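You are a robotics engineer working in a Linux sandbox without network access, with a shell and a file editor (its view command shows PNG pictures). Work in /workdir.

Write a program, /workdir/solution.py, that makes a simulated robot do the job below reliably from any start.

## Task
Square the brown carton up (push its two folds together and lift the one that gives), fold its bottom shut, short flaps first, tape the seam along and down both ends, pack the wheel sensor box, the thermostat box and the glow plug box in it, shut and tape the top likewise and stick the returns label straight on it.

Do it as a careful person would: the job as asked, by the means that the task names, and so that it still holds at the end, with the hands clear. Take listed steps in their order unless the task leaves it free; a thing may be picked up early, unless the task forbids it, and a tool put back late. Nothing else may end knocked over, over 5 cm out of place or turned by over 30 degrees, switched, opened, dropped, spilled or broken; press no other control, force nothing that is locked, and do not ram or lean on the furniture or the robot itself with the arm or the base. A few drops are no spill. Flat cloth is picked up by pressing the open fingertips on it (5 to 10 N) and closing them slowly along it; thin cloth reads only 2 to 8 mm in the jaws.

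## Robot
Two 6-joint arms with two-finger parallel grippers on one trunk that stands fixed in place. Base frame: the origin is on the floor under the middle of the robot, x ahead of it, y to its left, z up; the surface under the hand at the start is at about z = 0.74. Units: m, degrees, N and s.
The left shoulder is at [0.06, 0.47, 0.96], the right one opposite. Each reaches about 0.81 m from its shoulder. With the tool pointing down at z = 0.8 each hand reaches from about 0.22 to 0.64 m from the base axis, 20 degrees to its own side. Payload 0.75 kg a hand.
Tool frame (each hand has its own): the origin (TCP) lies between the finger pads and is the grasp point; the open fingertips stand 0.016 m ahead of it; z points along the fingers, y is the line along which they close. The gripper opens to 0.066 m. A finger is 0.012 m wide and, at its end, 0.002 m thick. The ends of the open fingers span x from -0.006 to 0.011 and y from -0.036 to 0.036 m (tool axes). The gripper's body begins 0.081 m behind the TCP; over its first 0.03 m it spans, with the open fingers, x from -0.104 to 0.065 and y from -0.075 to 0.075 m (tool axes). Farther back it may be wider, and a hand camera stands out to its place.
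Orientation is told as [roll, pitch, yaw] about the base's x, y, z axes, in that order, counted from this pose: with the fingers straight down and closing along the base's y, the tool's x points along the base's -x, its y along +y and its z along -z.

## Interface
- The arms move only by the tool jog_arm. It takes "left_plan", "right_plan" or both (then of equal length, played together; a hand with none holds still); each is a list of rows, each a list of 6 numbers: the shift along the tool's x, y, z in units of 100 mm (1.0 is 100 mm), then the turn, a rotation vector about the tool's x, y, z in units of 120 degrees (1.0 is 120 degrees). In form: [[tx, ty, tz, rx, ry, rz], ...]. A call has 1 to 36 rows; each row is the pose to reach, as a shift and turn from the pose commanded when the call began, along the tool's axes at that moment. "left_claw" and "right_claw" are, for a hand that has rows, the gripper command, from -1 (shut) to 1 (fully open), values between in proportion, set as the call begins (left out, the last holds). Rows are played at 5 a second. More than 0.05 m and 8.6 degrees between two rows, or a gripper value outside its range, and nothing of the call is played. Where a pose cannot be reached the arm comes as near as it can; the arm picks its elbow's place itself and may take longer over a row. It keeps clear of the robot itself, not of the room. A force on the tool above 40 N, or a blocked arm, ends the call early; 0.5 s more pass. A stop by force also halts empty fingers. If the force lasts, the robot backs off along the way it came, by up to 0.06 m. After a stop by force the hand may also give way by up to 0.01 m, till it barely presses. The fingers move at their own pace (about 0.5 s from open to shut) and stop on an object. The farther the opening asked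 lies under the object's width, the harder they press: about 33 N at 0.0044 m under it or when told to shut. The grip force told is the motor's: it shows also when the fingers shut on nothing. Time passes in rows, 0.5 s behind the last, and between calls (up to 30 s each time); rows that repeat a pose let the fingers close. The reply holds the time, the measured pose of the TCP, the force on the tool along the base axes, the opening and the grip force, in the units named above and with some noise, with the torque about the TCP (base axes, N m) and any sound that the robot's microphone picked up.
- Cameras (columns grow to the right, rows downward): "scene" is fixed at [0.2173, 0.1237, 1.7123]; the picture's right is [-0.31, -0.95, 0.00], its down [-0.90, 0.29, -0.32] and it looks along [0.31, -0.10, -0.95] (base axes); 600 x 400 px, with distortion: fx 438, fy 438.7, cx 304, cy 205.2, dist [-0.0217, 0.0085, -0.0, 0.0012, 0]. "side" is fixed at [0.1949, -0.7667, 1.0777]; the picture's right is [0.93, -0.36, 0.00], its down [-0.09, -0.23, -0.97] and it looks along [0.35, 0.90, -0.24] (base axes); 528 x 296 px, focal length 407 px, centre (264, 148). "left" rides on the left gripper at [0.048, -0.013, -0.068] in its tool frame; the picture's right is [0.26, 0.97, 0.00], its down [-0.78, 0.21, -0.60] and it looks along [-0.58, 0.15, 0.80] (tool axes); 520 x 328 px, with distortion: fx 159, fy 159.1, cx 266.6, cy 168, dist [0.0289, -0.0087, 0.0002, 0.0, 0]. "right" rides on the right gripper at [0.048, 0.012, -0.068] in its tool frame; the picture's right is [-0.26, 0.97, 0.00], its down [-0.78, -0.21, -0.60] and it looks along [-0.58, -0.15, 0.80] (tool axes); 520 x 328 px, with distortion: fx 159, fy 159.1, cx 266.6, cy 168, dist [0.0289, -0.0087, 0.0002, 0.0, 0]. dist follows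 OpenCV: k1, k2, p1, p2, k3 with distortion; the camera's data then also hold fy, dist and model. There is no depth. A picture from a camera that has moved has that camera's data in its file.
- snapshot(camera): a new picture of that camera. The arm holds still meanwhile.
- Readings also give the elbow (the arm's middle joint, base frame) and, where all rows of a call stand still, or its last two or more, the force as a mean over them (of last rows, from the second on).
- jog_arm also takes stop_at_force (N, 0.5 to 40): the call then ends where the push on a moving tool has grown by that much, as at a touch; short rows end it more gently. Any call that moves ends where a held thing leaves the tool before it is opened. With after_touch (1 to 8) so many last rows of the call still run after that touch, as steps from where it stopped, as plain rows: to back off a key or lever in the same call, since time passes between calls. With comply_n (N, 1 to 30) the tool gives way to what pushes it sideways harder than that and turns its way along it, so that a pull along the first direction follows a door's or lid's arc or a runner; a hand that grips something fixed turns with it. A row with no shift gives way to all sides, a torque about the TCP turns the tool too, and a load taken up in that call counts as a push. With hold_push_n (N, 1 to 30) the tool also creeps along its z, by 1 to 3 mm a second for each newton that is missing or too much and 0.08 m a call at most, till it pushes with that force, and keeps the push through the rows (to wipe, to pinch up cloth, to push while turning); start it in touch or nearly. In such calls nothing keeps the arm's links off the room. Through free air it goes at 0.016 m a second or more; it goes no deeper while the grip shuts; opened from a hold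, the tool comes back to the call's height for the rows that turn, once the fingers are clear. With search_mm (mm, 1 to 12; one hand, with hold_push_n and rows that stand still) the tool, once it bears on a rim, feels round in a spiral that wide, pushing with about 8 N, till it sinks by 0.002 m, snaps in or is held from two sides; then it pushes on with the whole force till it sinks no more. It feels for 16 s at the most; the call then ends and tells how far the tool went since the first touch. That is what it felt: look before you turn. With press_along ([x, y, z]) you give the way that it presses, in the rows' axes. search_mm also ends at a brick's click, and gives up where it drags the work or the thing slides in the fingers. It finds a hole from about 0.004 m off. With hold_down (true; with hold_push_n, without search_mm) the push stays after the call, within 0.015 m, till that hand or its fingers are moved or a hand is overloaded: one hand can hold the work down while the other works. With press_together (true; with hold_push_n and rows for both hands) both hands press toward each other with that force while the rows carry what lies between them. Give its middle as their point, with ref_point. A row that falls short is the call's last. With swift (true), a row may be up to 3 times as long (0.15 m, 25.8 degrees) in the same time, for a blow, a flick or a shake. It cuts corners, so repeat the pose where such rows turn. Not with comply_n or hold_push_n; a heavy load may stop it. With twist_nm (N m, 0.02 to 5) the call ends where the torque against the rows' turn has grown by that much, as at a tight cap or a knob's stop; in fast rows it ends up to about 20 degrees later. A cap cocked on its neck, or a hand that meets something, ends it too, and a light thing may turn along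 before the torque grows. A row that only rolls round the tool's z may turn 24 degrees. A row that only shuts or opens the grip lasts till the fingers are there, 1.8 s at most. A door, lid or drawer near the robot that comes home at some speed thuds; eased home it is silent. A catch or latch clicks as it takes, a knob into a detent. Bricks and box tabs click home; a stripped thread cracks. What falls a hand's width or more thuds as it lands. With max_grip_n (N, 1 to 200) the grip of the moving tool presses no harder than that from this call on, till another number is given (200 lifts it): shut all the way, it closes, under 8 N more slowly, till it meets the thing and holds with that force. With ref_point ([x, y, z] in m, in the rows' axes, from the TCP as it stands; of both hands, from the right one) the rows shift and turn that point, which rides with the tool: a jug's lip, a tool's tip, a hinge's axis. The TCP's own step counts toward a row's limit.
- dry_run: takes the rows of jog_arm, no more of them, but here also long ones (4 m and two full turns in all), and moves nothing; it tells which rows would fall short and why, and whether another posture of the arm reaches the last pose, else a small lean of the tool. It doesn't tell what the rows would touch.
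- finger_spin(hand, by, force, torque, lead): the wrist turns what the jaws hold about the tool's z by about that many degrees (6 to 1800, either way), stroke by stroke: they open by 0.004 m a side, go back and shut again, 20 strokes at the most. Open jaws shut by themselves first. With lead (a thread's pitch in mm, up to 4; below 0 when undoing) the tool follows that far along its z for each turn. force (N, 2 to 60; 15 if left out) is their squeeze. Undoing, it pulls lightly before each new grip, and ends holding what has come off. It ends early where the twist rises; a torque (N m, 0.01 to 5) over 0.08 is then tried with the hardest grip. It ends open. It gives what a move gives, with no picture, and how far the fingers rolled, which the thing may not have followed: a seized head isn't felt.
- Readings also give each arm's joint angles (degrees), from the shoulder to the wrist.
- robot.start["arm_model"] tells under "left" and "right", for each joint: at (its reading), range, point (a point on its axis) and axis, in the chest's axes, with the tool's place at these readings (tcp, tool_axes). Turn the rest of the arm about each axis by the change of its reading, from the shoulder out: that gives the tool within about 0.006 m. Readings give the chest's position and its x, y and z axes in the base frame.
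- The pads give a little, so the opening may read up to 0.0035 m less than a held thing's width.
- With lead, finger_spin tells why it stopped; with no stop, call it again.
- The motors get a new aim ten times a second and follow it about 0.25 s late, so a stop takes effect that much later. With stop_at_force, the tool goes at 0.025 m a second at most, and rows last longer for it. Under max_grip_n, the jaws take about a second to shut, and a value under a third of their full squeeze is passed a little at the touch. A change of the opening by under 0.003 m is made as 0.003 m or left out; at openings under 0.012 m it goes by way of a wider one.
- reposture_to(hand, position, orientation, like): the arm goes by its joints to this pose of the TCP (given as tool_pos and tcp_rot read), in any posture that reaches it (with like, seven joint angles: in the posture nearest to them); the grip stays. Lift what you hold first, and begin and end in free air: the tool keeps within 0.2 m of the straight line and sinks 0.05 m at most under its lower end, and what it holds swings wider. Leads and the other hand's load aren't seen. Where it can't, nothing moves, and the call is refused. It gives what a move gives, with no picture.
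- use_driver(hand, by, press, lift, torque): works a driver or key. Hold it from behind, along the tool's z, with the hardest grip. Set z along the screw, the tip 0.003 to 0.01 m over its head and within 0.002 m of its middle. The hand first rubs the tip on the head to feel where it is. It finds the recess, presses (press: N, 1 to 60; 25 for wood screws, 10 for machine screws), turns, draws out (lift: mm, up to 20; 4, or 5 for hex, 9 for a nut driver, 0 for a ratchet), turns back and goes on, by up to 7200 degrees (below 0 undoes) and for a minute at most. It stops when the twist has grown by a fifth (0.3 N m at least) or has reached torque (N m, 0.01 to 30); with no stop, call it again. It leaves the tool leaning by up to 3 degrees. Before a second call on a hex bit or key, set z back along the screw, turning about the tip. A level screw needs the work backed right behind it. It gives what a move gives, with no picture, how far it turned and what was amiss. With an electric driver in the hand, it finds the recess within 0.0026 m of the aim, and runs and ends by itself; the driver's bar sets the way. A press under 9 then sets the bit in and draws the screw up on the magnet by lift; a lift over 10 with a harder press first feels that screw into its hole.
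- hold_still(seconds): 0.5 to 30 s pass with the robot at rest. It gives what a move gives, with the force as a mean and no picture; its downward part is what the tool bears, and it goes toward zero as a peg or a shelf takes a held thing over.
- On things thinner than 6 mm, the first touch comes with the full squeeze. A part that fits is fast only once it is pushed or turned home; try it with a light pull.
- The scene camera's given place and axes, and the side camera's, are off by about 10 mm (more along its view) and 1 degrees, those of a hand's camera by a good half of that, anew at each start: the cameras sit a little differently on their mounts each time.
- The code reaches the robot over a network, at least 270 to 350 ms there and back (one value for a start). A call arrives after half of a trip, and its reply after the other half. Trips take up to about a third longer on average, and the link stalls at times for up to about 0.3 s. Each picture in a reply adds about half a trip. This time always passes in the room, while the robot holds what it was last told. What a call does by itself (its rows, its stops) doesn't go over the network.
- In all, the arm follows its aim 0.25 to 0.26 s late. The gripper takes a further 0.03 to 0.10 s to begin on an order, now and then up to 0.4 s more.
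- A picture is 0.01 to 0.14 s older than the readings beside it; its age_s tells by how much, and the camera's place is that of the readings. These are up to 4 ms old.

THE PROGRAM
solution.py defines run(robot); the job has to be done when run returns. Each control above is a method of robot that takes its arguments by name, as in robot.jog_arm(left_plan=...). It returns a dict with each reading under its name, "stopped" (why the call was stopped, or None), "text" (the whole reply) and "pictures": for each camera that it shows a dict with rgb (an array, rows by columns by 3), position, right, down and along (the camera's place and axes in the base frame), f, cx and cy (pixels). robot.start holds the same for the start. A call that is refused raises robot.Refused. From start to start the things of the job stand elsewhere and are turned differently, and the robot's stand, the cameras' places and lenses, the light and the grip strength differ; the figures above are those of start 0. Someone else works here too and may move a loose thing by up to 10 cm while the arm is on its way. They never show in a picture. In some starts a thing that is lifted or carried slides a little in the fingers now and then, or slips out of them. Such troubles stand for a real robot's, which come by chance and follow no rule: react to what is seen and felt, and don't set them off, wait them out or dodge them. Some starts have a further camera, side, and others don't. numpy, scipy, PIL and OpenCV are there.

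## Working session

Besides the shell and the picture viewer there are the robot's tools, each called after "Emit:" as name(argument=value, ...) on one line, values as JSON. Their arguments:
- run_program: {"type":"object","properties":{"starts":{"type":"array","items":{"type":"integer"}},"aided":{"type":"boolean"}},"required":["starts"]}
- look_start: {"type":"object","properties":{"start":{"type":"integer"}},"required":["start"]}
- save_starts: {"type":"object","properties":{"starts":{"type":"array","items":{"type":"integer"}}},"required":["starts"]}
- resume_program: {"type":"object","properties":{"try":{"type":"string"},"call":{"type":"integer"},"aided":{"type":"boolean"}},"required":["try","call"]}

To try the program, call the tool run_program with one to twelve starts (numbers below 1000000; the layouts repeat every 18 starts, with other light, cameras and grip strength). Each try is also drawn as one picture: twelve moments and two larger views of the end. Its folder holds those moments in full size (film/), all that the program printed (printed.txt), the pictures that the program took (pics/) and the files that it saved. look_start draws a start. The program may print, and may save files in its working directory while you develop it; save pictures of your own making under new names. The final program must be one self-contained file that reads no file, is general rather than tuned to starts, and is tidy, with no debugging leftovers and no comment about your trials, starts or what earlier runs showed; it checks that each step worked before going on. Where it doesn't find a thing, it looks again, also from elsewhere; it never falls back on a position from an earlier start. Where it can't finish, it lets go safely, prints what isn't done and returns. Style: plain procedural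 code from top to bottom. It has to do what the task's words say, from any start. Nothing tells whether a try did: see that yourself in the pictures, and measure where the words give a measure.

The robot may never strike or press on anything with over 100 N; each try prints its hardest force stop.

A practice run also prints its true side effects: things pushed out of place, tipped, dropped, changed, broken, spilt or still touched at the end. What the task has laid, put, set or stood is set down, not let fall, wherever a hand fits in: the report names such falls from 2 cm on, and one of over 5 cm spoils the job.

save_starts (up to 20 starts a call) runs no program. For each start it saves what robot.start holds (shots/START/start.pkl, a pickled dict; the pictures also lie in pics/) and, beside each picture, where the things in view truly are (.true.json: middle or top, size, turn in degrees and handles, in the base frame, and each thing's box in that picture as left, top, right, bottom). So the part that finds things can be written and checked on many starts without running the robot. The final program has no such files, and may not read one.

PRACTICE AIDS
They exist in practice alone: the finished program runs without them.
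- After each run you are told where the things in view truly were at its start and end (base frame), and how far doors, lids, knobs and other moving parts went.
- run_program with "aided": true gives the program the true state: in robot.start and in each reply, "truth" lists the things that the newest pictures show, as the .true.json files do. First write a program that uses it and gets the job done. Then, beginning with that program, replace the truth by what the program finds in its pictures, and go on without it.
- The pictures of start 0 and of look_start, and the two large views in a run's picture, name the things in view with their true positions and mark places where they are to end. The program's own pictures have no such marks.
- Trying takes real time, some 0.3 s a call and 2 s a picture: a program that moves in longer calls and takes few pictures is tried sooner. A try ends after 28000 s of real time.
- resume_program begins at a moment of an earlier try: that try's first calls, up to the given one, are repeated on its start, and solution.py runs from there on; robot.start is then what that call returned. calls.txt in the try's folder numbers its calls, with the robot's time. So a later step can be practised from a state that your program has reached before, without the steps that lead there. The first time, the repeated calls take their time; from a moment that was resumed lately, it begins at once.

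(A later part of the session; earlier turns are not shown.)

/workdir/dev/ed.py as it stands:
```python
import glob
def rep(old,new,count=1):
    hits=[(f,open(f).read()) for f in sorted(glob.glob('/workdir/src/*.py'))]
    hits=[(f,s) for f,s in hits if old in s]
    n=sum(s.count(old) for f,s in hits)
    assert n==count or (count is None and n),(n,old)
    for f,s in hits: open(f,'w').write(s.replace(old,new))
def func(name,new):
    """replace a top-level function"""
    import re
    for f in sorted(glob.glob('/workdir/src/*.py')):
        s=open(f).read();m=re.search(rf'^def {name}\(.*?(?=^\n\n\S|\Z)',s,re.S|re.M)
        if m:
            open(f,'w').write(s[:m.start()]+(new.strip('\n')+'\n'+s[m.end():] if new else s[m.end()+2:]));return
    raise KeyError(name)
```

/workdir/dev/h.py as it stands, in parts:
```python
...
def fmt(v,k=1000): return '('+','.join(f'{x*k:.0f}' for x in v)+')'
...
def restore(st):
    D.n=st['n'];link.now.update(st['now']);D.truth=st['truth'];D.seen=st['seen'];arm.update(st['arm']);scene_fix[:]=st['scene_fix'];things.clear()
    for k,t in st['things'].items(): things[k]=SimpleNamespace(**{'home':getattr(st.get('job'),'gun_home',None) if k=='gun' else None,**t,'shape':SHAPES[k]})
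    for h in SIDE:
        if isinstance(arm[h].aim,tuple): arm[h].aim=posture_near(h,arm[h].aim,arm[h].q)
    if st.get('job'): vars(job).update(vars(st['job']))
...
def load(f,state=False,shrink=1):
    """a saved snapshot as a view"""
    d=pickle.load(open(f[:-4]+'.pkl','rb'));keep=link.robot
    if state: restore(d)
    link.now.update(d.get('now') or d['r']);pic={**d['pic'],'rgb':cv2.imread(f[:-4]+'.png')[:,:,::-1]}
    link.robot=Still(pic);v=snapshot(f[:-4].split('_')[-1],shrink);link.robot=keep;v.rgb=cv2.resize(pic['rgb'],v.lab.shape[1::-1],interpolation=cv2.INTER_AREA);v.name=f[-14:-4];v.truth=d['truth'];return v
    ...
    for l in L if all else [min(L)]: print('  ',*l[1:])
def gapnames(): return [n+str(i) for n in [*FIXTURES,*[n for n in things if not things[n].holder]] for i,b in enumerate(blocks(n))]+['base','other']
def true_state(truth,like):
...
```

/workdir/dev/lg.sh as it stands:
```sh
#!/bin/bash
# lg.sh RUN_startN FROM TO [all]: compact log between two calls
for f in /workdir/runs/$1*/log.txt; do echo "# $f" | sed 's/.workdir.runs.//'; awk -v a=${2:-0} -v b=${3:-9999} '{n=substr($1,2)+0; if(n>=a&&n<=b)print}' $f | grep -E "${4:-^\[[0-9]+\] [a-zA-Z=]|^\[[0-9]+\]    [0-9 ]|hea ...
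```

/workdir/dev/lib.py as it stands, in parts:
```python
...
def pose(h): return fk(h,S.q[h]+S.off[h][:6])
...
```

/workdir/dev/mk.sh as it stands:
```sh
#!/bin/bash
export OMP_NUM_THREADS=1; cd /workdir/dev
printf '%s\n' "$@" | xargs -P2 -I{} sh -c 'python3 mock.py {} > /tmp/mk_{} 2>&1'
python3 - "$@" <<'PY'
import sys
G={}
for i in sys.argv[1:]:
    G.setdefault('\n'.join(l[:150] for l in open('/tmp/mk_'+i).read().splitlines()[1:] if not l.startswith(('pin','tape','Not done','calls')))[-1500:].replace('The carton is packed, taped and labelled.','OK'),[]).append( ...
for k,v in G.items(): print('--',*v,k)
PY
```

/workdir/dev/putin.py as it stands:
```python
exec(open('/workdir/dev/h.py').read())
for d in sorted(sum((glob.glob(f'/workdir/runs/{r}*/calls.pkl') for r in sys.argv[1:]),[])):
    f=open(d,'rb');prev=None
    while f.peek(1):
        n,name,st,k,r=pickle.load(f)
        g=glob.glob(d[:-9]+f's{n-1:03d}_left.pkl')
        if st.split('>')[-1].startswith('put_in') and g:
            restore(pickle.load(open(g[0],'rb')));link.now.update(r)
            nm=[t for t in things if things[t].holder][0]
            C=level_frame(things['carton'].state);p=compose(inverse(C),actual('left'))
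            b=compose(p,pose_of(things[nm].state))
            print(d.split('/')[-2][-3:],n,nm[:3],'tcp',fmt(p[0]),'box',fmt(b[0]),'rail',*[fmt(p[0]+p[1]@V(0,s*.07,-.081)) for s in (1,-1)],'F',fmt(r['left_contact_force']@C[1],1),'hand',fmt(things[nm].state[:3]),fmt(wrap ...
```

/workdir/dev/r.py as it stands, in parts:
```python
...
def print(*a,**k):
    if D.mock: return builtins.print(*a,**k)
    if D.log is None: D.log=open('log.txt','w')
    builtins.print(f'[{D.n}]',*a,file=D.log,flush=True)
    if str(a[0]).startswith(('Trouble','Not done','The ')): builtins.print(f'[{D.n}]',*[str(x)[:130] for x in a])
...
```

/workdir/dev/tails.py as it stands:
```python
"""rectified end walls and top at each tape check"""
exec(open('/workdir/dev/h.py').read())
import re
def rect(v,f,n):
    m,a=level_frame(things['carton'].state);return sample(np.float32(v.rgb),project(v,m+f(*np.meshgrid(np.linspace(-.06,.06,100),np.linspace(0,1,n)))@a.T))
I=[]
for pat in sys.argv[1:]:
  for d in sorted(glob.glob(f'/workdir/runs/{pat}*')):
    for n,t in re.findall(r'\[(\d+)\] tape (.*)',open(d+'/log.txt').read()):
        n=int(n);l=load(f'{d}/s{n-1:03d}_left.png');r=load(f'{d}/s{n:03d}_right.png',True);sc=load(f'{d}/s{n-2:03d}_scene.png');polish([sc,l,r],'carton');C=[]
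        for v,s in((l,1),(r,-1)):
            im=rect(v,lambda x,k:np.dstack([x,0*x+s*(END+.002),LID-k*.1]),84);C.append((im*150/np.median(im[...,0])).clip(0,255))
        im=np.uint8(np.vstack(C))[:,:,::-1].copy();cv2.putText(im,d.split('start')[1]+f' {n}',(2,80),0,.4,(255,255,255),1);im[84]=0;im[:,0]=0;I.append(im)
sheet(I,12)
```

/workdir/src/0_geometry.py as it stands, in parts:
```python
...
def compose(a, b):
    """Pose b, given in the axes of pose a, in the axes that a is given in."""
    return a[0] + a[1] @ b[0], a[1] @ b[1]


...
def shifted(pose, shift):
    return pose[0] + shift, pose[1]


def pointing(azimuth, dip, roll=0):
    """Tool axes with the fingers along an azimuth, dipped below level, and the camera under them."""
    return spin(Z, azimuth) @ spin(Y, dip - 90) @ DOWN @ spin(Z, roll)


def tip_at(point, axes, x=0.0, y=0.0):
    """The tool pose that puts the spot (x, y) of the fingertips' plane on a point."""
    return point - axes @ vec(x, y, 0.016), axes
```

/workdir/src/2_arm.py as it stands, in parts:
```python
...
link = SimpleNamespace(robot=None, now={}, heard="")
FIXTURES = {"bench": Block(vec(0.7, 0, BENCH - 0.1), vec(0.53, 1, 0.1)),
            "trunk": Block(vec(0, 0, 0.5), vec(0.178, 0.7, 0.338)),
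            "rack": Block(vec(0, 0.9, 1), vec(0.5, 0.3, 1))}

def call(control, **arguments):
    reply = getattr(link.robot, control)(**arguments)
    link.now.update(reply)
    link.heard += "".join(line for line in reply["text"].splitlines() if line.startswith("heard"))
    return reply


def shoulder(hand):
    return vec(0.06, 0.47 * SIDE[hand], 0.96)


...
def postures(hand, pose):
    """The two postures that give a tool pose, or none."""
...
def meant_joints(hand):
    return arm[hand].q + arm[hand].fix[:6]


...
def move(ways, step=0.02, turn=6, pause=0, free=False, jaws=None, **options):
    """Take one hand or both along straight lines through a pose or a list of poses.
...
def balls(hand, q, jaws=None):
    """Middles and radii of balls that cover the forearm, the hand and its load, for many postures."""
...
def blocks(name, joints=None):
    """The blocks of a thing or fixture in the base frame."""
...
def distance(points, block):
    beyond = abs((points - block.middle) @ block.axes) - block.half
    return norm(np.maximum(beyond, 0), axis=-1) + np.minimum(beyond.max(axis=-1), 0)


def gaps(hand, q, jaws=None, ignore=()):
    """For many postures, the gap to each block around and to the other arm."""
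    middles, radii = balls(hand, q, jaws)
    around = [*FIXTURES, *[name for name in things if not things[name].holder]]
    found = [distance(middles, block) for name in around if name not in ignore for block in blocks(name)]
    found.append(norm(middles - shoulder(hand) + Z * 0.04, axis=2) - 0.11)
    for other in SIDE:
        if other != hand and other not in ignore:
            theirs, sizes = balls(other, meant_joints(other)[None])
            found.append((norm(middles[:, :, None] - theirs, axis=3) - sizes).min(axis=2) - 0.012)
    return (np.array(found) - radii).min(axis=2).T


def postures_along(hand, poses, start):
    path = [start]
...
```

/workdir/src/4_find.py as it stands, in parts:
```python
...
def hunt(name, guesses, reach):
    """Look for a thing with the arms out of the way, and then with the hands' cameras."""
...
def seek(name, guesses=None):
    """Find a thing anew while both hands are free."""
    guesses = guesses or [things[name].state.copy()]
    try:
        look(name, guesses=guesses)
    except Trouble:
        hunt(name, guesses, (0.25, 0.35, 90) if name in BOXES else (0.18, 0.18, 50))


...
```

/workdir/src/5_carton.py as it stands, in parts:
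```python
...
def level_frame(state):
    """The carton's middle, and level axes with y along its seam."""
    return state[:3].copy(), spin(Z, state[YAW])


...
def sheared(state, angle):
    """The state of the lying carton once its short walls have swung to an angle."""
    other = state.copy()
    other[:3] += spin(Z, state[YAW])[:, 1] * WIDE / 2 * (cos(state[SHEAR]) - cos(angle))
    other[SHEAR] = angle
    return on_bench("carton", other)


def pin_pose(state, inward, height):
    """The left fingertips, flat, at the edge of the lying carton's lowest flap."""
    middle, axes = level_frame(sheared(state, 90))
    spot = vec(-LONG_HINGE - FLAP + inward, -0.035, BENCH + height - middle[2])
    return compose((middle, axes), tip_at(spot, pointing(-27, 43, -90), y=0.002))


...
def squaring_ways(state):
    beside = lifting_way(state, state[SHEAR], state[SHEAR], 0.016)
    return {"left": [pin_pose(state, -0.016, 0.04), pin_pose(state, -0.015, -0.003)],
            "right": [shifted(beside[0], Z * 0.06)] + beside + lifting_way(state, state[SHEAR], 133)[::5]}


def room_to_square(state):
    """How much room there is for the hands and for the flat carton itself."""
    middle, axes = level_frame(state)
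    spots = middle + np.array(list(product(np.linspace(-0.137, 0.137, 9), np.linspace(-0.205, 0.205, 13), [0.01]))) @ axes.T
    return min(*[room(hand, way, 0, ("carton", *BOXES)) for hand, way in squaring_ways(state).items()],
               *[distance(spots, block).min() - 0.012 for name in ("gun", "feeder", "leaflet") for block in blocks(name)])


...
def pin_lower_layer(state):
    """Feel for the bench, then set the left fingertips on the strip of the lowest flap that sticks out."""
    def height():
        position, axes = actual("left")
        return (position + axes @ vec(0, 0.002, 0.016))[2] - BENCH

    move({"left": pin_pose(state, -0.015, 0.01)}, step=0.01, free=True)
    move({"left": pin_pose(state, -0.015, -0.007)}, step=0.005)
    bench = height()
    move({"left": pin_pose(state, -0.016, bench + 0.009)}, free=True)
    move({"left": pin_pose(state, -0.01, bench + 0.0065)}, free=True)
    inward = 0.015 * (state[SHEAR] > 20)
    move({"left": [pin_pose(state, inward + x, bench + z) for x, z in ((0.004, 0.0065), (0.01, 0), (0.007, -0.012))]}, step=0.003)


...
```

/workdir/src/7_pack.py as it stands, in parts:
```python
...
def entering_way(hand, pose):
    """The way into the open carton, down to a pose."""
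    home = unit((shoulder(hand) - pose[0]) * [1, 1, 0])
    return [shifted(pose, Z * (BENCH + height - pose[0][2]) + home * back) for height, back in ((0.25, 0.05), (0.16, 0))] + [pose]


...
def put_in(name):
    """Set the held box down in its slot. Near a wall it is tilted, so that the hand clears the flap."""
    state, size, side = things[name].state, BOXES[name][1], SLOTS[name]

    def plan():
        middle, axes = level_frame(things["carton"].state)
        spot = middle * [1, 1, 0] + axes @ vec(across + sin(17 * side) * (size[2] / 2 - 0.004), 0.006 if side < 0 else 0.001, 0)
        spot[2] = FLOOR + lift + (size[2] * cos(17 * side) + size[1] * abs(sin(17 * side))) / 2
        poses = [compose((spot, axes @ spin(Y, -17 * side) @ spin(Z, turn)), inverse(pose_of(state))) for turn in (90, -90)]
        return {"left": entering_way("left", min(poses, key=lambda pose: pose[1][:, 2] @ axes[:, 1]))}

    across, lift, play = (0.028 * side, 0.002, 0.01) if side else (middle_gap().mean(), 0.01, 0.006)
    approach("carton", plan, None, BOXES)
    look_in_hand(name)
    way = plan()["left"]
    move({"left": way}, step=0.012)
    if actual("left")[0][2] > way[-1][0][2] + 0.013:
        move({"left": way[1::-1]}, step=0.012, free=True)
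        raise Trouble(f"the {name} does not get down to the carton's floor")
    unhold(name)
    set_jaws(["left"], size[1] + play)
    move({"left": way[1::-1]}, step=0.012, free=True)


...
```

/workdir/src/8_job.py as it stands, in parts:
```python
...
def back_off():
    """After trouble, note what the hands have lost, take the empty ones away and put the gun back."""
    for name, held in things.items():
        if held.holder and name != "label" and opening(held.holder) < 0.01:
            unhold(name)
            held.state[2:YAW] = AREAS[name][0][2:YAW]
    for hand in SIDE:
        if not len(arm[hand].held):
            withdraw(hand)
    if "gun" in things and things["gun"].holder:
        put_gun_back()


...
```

```bash
cd /workdir && dev/lg.sh 096_start209 288 322 . | cut -c1-170; dev/lg.sh 096_start209 378 413 . | cut -c1-170;  dev/lg.sh 096_start212 275 299 | cut -c1-170
```

```text
# 096_start209/log.txt
[289] wheel sensor sl 0.84 (280,308,758) -82 | true-est (-5,-1,0) yaw 1 tilt 0
[290] . pack:188>take_box:62 lF=(1,0,5) o=65.8
[291] . pack:188>take_box:63>grip:367>set_jaws:361 lF=(-1,2,3) o=51.1
[292] . pack:188>take_box:65 lF=(-0,-0,0) o=31.7 stopped in row 4 (left hand): the held thing left the tool; the commanded pose is now the measured one
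[292] raised at pack:188>take_box:65
[292] == cp t292 t=735
[296] state (435,-50,792) 0 360 36 88 -1/0/1/0 | true (433,-50,792) 0 360 36 88 0/?/1/1
[296] Trouble while packing the wheel sensor: stopped in row 4 (left hand): the held thing left the tool; the commanded pose is now the measured one.
[297] . pack:190>put_in:166>approach:118>travel:354>swing:181 lF=(-5,5,2) o=0.0
[298] . pack:190>put_in:166>approach:118>travel:354>swing:178
[299] . pack:190>put_in:166>approach:118>travel:354>swing:181 lF=(-7,10,-3) o=0.0
[301] carton sl 0.77 (435,-50,792) 0 360 36 88 -1/0/1/0 | true (433,-50,792) 0 360 36 88 0/0/1/1
[302] raised at pack:190>put_in:167>look_in_hand:165
[302] == cp t302 t=748
[306] state (435,-50,792) 0 360 36 88 -1/0/1/0 | true (433,-50,792) 0 360 36 88 0/0/1/1
[306] Trouble while packing the wheel sensor: the wheel sensor box is not seen in the hand.
[307] carton s 0.77 (435,-50,792) 0 360 36 88 -1/0/1/0 | true (433,-50,792) 0 360 36 88 0/0/1/1
[308] wheel sensor s FAIL (378,-24,758) -54 | true-est (-101,331,0) yaw -26 tilt 0
[309] . pack:184>seek:110>hunt:92>rest:389>travel:354>swing:181 lF=(6,-0,2) o=0.0
[310] wheel sensor s 0.85 (281,308,758) -81 | true-est (-4,-1,0) yaw 1 tilt 0
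[311] . pack:188>take_box:58>set_jaws:361 lF=(4,0,2) o=65.8
[312] . pack:188>take_box:58>travel:354>swing:181 lF=(1,1,4) o=65.8
[314] wheel sensor sl 0.85 (283,308,758) -81 | true-est (-6,-1,0) yaw 1 tilt 0
[315] . pack:188>take_box:62 lF=(2,-0,3) o=65.8
[316] . pack:188>take_box:63>grip:367>set_jaws:361 lF=(-1,1,2) o=50.8
[317] . pack:188>take_box:65 lF=(0,-0,-8) o=50.8
[318] . pack:190>put_in:166>approach:118>travel:354>swing:181 lF=(-9,10,-4) o=50.8
[320] carton sl 0.78 (435,-50,792) 0 360 36 88 -1/0/1/0 | true (433,-50,792) 0 360 36 88 0/0/1/1
[321] in hand wheel sensor (-1,-0,1) (0,0,-0) true-est (-3,-1,1) yaw 0 tilt 17
[322] . pack:190>put_in:169 lF=(2,-2,2) o=50.8
# 096_start209/log.txt
[378] glow plug sl 0.89 (411,432,754) -35 | true-est (-5,-2,0) yaw 0 tilt 0
[379] . pack:188>take_box:62 lF=(1,1,2) o=61.9
[380] . pack:188>take_box:63>grip:367>set_jaws:361 lF=(0,0,3) o=45.3
[381] . pack:188>take_box:65 lF=(1,1,1) o=18.9 stopped in row 4 (left hand): the held thing left the tool; the commanded pose is now the measured one
[381] raised at pack:188>take_box:65
[381] == cp t381 t=986
[385] state (446,-46,792) 0 360 32 88 0/-1/1/-1 | true (445,-46,792) 0 360 32 88 0/0/0/1
[385] Trouble while packing the glow plug: stopped in row 4 (left hand): the held thing left the tool; the commanded pose is now the measured one.
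[386] . pack:190>put_in:166>approach:118>travel:354>swing:181 lF=(-9,11,-4) o=0.0
[388] carton sl 0.79 (447,-46,792) 0 360 32 88 -1/-1/1/0 | true (445,-46,792) 0 360 32 88 0/0/0/1
[389] raised at pack:190>put_in:167>look_in_hand:165
[389] == cp t389 t=994
[393] state (447,-46,792) 0 360 32 88 -1/-1/1/0 | true (445,-46,792) 0 360 32 88 0/0/0/1
[393] Trouble while packing the glow plug: the glow plug box is not seen in the hand.
[394] carton s 0.79 (447,-46,792) 0 360 32 88 -2/-1/1/-1 | true (445,-46,792) 0 360 32 88 0/0/0/1
[395] glow plug s FAIL (416,-8,754) -58 | true-est (-11,439,0) yaw 23 tilt 0
[396] . pack:184>seek:110>hunt:92>rest:389>travel:354>swing:181 lF=(6,-0,2) o=0.0
[397] glow plug s FAIL (416,-8,754) -58 | true-est (-11,439,0) yaw 23 tilt 0
[398] . pack:184>seek:110>hunt:97>view_from:85>set_jaws:361 rF=(0,0,1) o=65.8
[399] . pack:184>seek:110>hunt:97>view_from:85>travel:354>swing:181 rF=(-6,-2,-4) o=65.8
[400] glow plug r FAIL (416,-8,754) -58 | true-est (-11,439,0) yaw 23 tilt 0
[401] . pack:184>seek:110>hunt:97>view_from:85>travel:354>swing:181 rF=(1,0,-5) o=65.8
[402] glow plug r FAIL (416,-8,754) -58 | true-est (-11,439,0) yaw 23 tilt 0
[403] . pack:184>seek:110>hunt:99>rest:389>travel:354>swing:181 rF=(6,1,2) o=65.8
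[404] . pack:184>seek:110>hunt:97>view_from:85>set_jaws:361 lF=(5,1,1) o=66.0
[405] . pack:184>seek:110>hunt:97>view_from:85>travel:354>swing:181 lF=(-7,1,-3) o=66.0
[406] glow plug l FAIL (416,-8,754) -58 | true-est (-11,439,0) yaw 23 tilt 0
[407] . pack:184>seek:110>hunt:97>view_from:85>travel:354>swing:181 lF=(2,-1,-2) o=66.0
[408] glow plug l FAIL (416,-8,754) -58 | true-est (-11,439,0) yaw 23 tilt 0
[409] . pack:184>seek:110>hunt:99>rest:389>travel:354>swing:181 lF=(7,0,2) o=66.0
[409] raised at pack:184>seek:110>hunt:101
[409] == cp t409 t=1030
[413] state (447,-46,792) 0 360 32 88 -2/-1/1/-1 |
[413] Trouble while packing the glow plug: the glow plug box is not found.
[413] == cp 13 t=1030
# 096_start212/log.txt
[276] wheel sensor sl 0.86 (399,406,758) 2 | true-est (5,-2,0) yaw -0 tilt 0
[279] . pack:188>take_box:65 lF=(2,-0,2) o=0.0 stopped in row 4 (left hand): the held thing left the tool; the commanded pose is now the measured one
[279] raised at pack:188>take_box:65
[279] == cp t279 t=730
[283] state (437,-50,792) 0 360 37 88 0/1/0/0 | true (439,-51,792) 0 360 36 88 0/0/1/1
[283] Trouble while packing the wheel sensor: stopped in row 4 (left hand): the held thing left the tool; the commanded pose is now the measured one.
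[284] carton s 0.78 (438,-52,792) 0 360 37 90 -1/2/0/0 | true (439,-51,792) 0 360 36 88 0/0/1/1
[285] wheel sensor s 0.78 (396,407,758) 3 | true-est (4,-4,0) yaw -2 tilt 0
[289] wheel sensor sl 0.85 (396,405,758) 2 | true-est (4,-2,0) yaw -1 tilt 0
[297] carton sl 0.78 (438,-51,792) 0 360 37 89 -1/2/1/0 | true (438,-52,792) 0 360 36 88 0/0/1/1
[298] in hand wheel sensor (-0,-1,1) (0,1,-0) true-est (1,-2,1) yaw -1 tilt 17
```

```bash
cd /workdir && python3 - <<'EOF'
import sys;sys.path.insert(0,'/workdir/dev')
from ed import *
rep('''        hunt(name, guesses, (0.25, 0.35, 90) if name in BOXES else (0.18, 0.18, 50))
''','''        middle, reach = AREAS[name]
        hunt(name, *(([middle], reach) if name in BOXES else (guesses, (0.18, 0.18, 50))))
''')
rep('''take the empty ones away and put the gun back."""
''','''take the empty ones away and put the gun back."""
    call("hold_still", seconds=2)
''')
rep('''        return {"left": entering_way("left", min(poses, key=lambda pose: pose[1][:, 2] @ axes[:, 1]))}
''','''        *above, pose = entering_way("left", min(poses, key=lambda pose: pose[1][:, 2] @ axes[:, 1]))
        dodge = [shifted(pose, axes @ vec(-side * x, 0, z)) for x, z in ((0, 0.09), (0.014, 0.068), (0.014, 0.042))]
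        return {"left": [*above, *dodge, pose]}
''')
rep('''Near a wall it is tilted, so that the hand clears the flap."""''','''Near a wall it is tilted, and the hand dodges round the flap's edge."""''')
rep('''    move({"left": way}, step=0.012)
    if actual''','''    move({"left": way}, step=0.009)
    if actual''')
func('pin_pose','''
def pin_pose(state, inward, height, dip=43):
    """The left fingertips, flat, at the edge of the lying carton's lowest flap."""
    middle, axes = level_frame(sheared(state, 90))
    spot = vec(-LONG_HINGE - FLAP + inward, -0.035, BENCH + height - middle[2])
    return compose((middle, axes), tip_at(spot, pointing(-27, dip, -90), y=0.002))
''')
rep('''[pin_pose(state, -0.016, 0.04), pin_pose(state, -0.015, -0.003)],''','''[pin_pose(state, -0.016, 0.04, 47), pin_pose(state, -0.015, -0.003, 47), pin_pose(state, -0.015, 0.009)],''')
rep('pin_pose(state, -0.015, 0.01)','pin_pose(state, -0.015, 0.01, 47)')
rep('pin_pose(state, -0.015, -0.007)','pin_pose(state, -0.015, -0.007, 47)')
rep('pin_pose(state, -0.016, bench + 0.009)','pin_pose(state, -0.015, bench + 0.009)')
func('gaps','''
def gaps(hand, q, jaws=None, ignore=()):
    """For many postures, the gap to each block around and to the robot, which judges its trunk by the readings."""
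    middles, radii = balls(hand, q, jaws)
    around = [*FIXTURES, *[name for name in things if not things[name].holder]]
    found = [distance(middles, block) for name in around if name not in ignore for block in blocks(name)]
    found.append(distance(balls(hand, q - arm[hand].fix[:6], jaws)[0], TRUNK))
    found.append(norm(middles - shoulder(hand) + Z * 0.04, axis=2) - 0.11)
    for other in SIDE:
        if other != hand and other not in ignore:
            theirs, sizes = balls(other, meant_joints(other)[None])
            found.append((norm(middles[:, :, None] - theirs, axis=3) - sizes).min(axis=2) - 0.012)
    return (np.array(found) - radii).min(axis=2).T
''')
rep('''FIXTURES = {"bench": Block(vec(0.7, 0, BENCH - 0.1), vec(0.53, 1, 0.1)),
            "trunk": Block(vec(0, 0, 0.5), vec(0.178, 0.7, 0.338)),
''','''TRUNK = Block(vec(0, 0, 0.5), vec(0.178, 0.7, 0.338))
FIXTURES = {"bench": Block(vec(0.7, 0, BENCH - 0.1), vec(0.53, 1, 0.1)),
''')
s=open('dev/h.py').read().replace("+['base','other']","+['trunk','base','other']");open('dev/h.py','w').write(s)
EOF
grep -n '"trunk"' src/*.py; cat > /tmp/a.py <<'EOF'
exec(open('/workdir/dev/h.py').read())
for d in sorted(glob.glob('/workdir/runs/096*20[0134]/cp_1.pkl')):
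    restore(pickle.load(open(d,'rb')))
    s=things['carton'].state.copy();s[:2]=.48,-.02;s[YAW]=0
    Q=np.array([postures('left',pin_pose(s,*a))[0] for a in ((-.015,-.003),(-.015,-.003,47),(-.015,.009),(-.01,.0065),(.007,-.008))])
    print(d.split('/')[-2][-3:],fmt(gaps('left',Q,0)[:,-3]),room_to_square(s))
EOF
python3 /tmp/a.py; for s in 200 204 206 207 209 212 203; do echo $s $(grep -h "^\[[0-9]*\] tape" runs/096_start$s/log.txt | sed 's/np.float64//g') $(grep -c "end_tape" runs/096_start$s/log.txt) $(grep -c "start_tape" runs/096_start$s/log.txt); done; python3 dev/tails.py 096
```

```text
200 (-5,5,0,3,12) -0.00730692174492743
201 (-8,2,-2,1,10) -0.007022108378016966
203 (-2,8,4,7,14) -0.007313392804541682
204 (-2,8,3,6,12) -0.0050250735410538976
200 [275] tape [(1.0), (1.0), (1.0)] [535] tape [(1.0), (1.0), (1.0)] 12 4
204 [229] tape [(1.0), (1.0), (1.0)] [462] tape [(1.0), (1.0), (1.0)] 13 4
206 [201] tape [(1.0), (1.0), (1.0)] [453] tape [(1.0), (1.0), (1.0)] 12 4
207 [199] tape [(1.0), (1.0), (1.0)] [432] tape [(1.0), (1.0), (1.0)] 13 4
209 [223] tape [(1.0), (1.0), (1.0)] 7 2
212 [201] tape [(1.0), (1.0), (1.0)] [480] tape [(1.0), (1.0), (1.0)] 11 4
203 [253] tape [(1.0), (1.0), (1.0)] 6 2
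```

View /workdir/v/a.png

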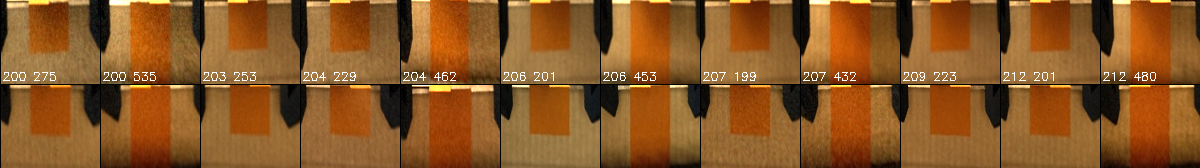

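```bash
cd /workdir && grep -c slide_flat runs/096*/log.txt | tr '\n' ' '; dev/mk.sh 0 3 11 6; for s in 204 207 209; do grep -h "end_tape" runs/096_start$s/log.txt | sed 's/seal.*end_tape//; s/>guide_roller:[0-9]*//' | cut -c1-90 | head -7; done
```

```text
runs/096_start200/log.txt:5 runs/096_start201/log.txt:6 runs/096_start203/log.txt:5 runs/096_start204/log.txt:5 runs/096_start206/log.txt:5 runs/096_start207/log.txt:5 runs/096_start209/log.txt:5 runs/096_start212/log.txt:5 -- 0 3 11 6 OK
[206]   . :165 rF=(-0,1,-1) o=22.0
[207]   . :167 rF=(-2,3,-0) o=25.1 heard: rip, rip
[208]   . :173 rF=(-1,13,-8) o=25.1
[209]   . :173 rF=(-1,14,-8) o=25.1
[210]   . :173 rF=(-1,14,-7) o=25.1 heard: snap
[211]   . :174 rF=(2,12,-5) o=25.1
[212]   . :174 rF=(6,9,-3) o=24.2
[176]   . :165 rF=(-0,2,-1) o=21.8
[177]   . :167 rF=(-3,6,-2) o=23.5 heard: rip, rip
[178]   . :173 rF=(-2,14,-7) o=23.5
[179]   . :173 rF=(-1,14,-6) o=23.5
[180]   . :173 rF=(-2,15,-6) o=23.5 heard: snap
[181]   . :174 rF=(2,11,-3) o=22.4
[182]   . :174 rF=(5,9,-4) o=22.1
[200]   . :165 rF=(0,2,-0) o=21.9
[201]   . :167 rF=(-2,7,0) o=23.0 heard: rip, rip
[202]   . :173 rF=(-1,15,-8) o=23.0
[203]   . :173 rF=(-2,16,-6) o=23.0
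[204]   . :173 rF=(-1,17,-6) o=23.0 heard: snap
[205]   . :174 rF=(2,12,-4) o=22.5
[206]   . :174 rF=(5,9,-4) o=21.9
```

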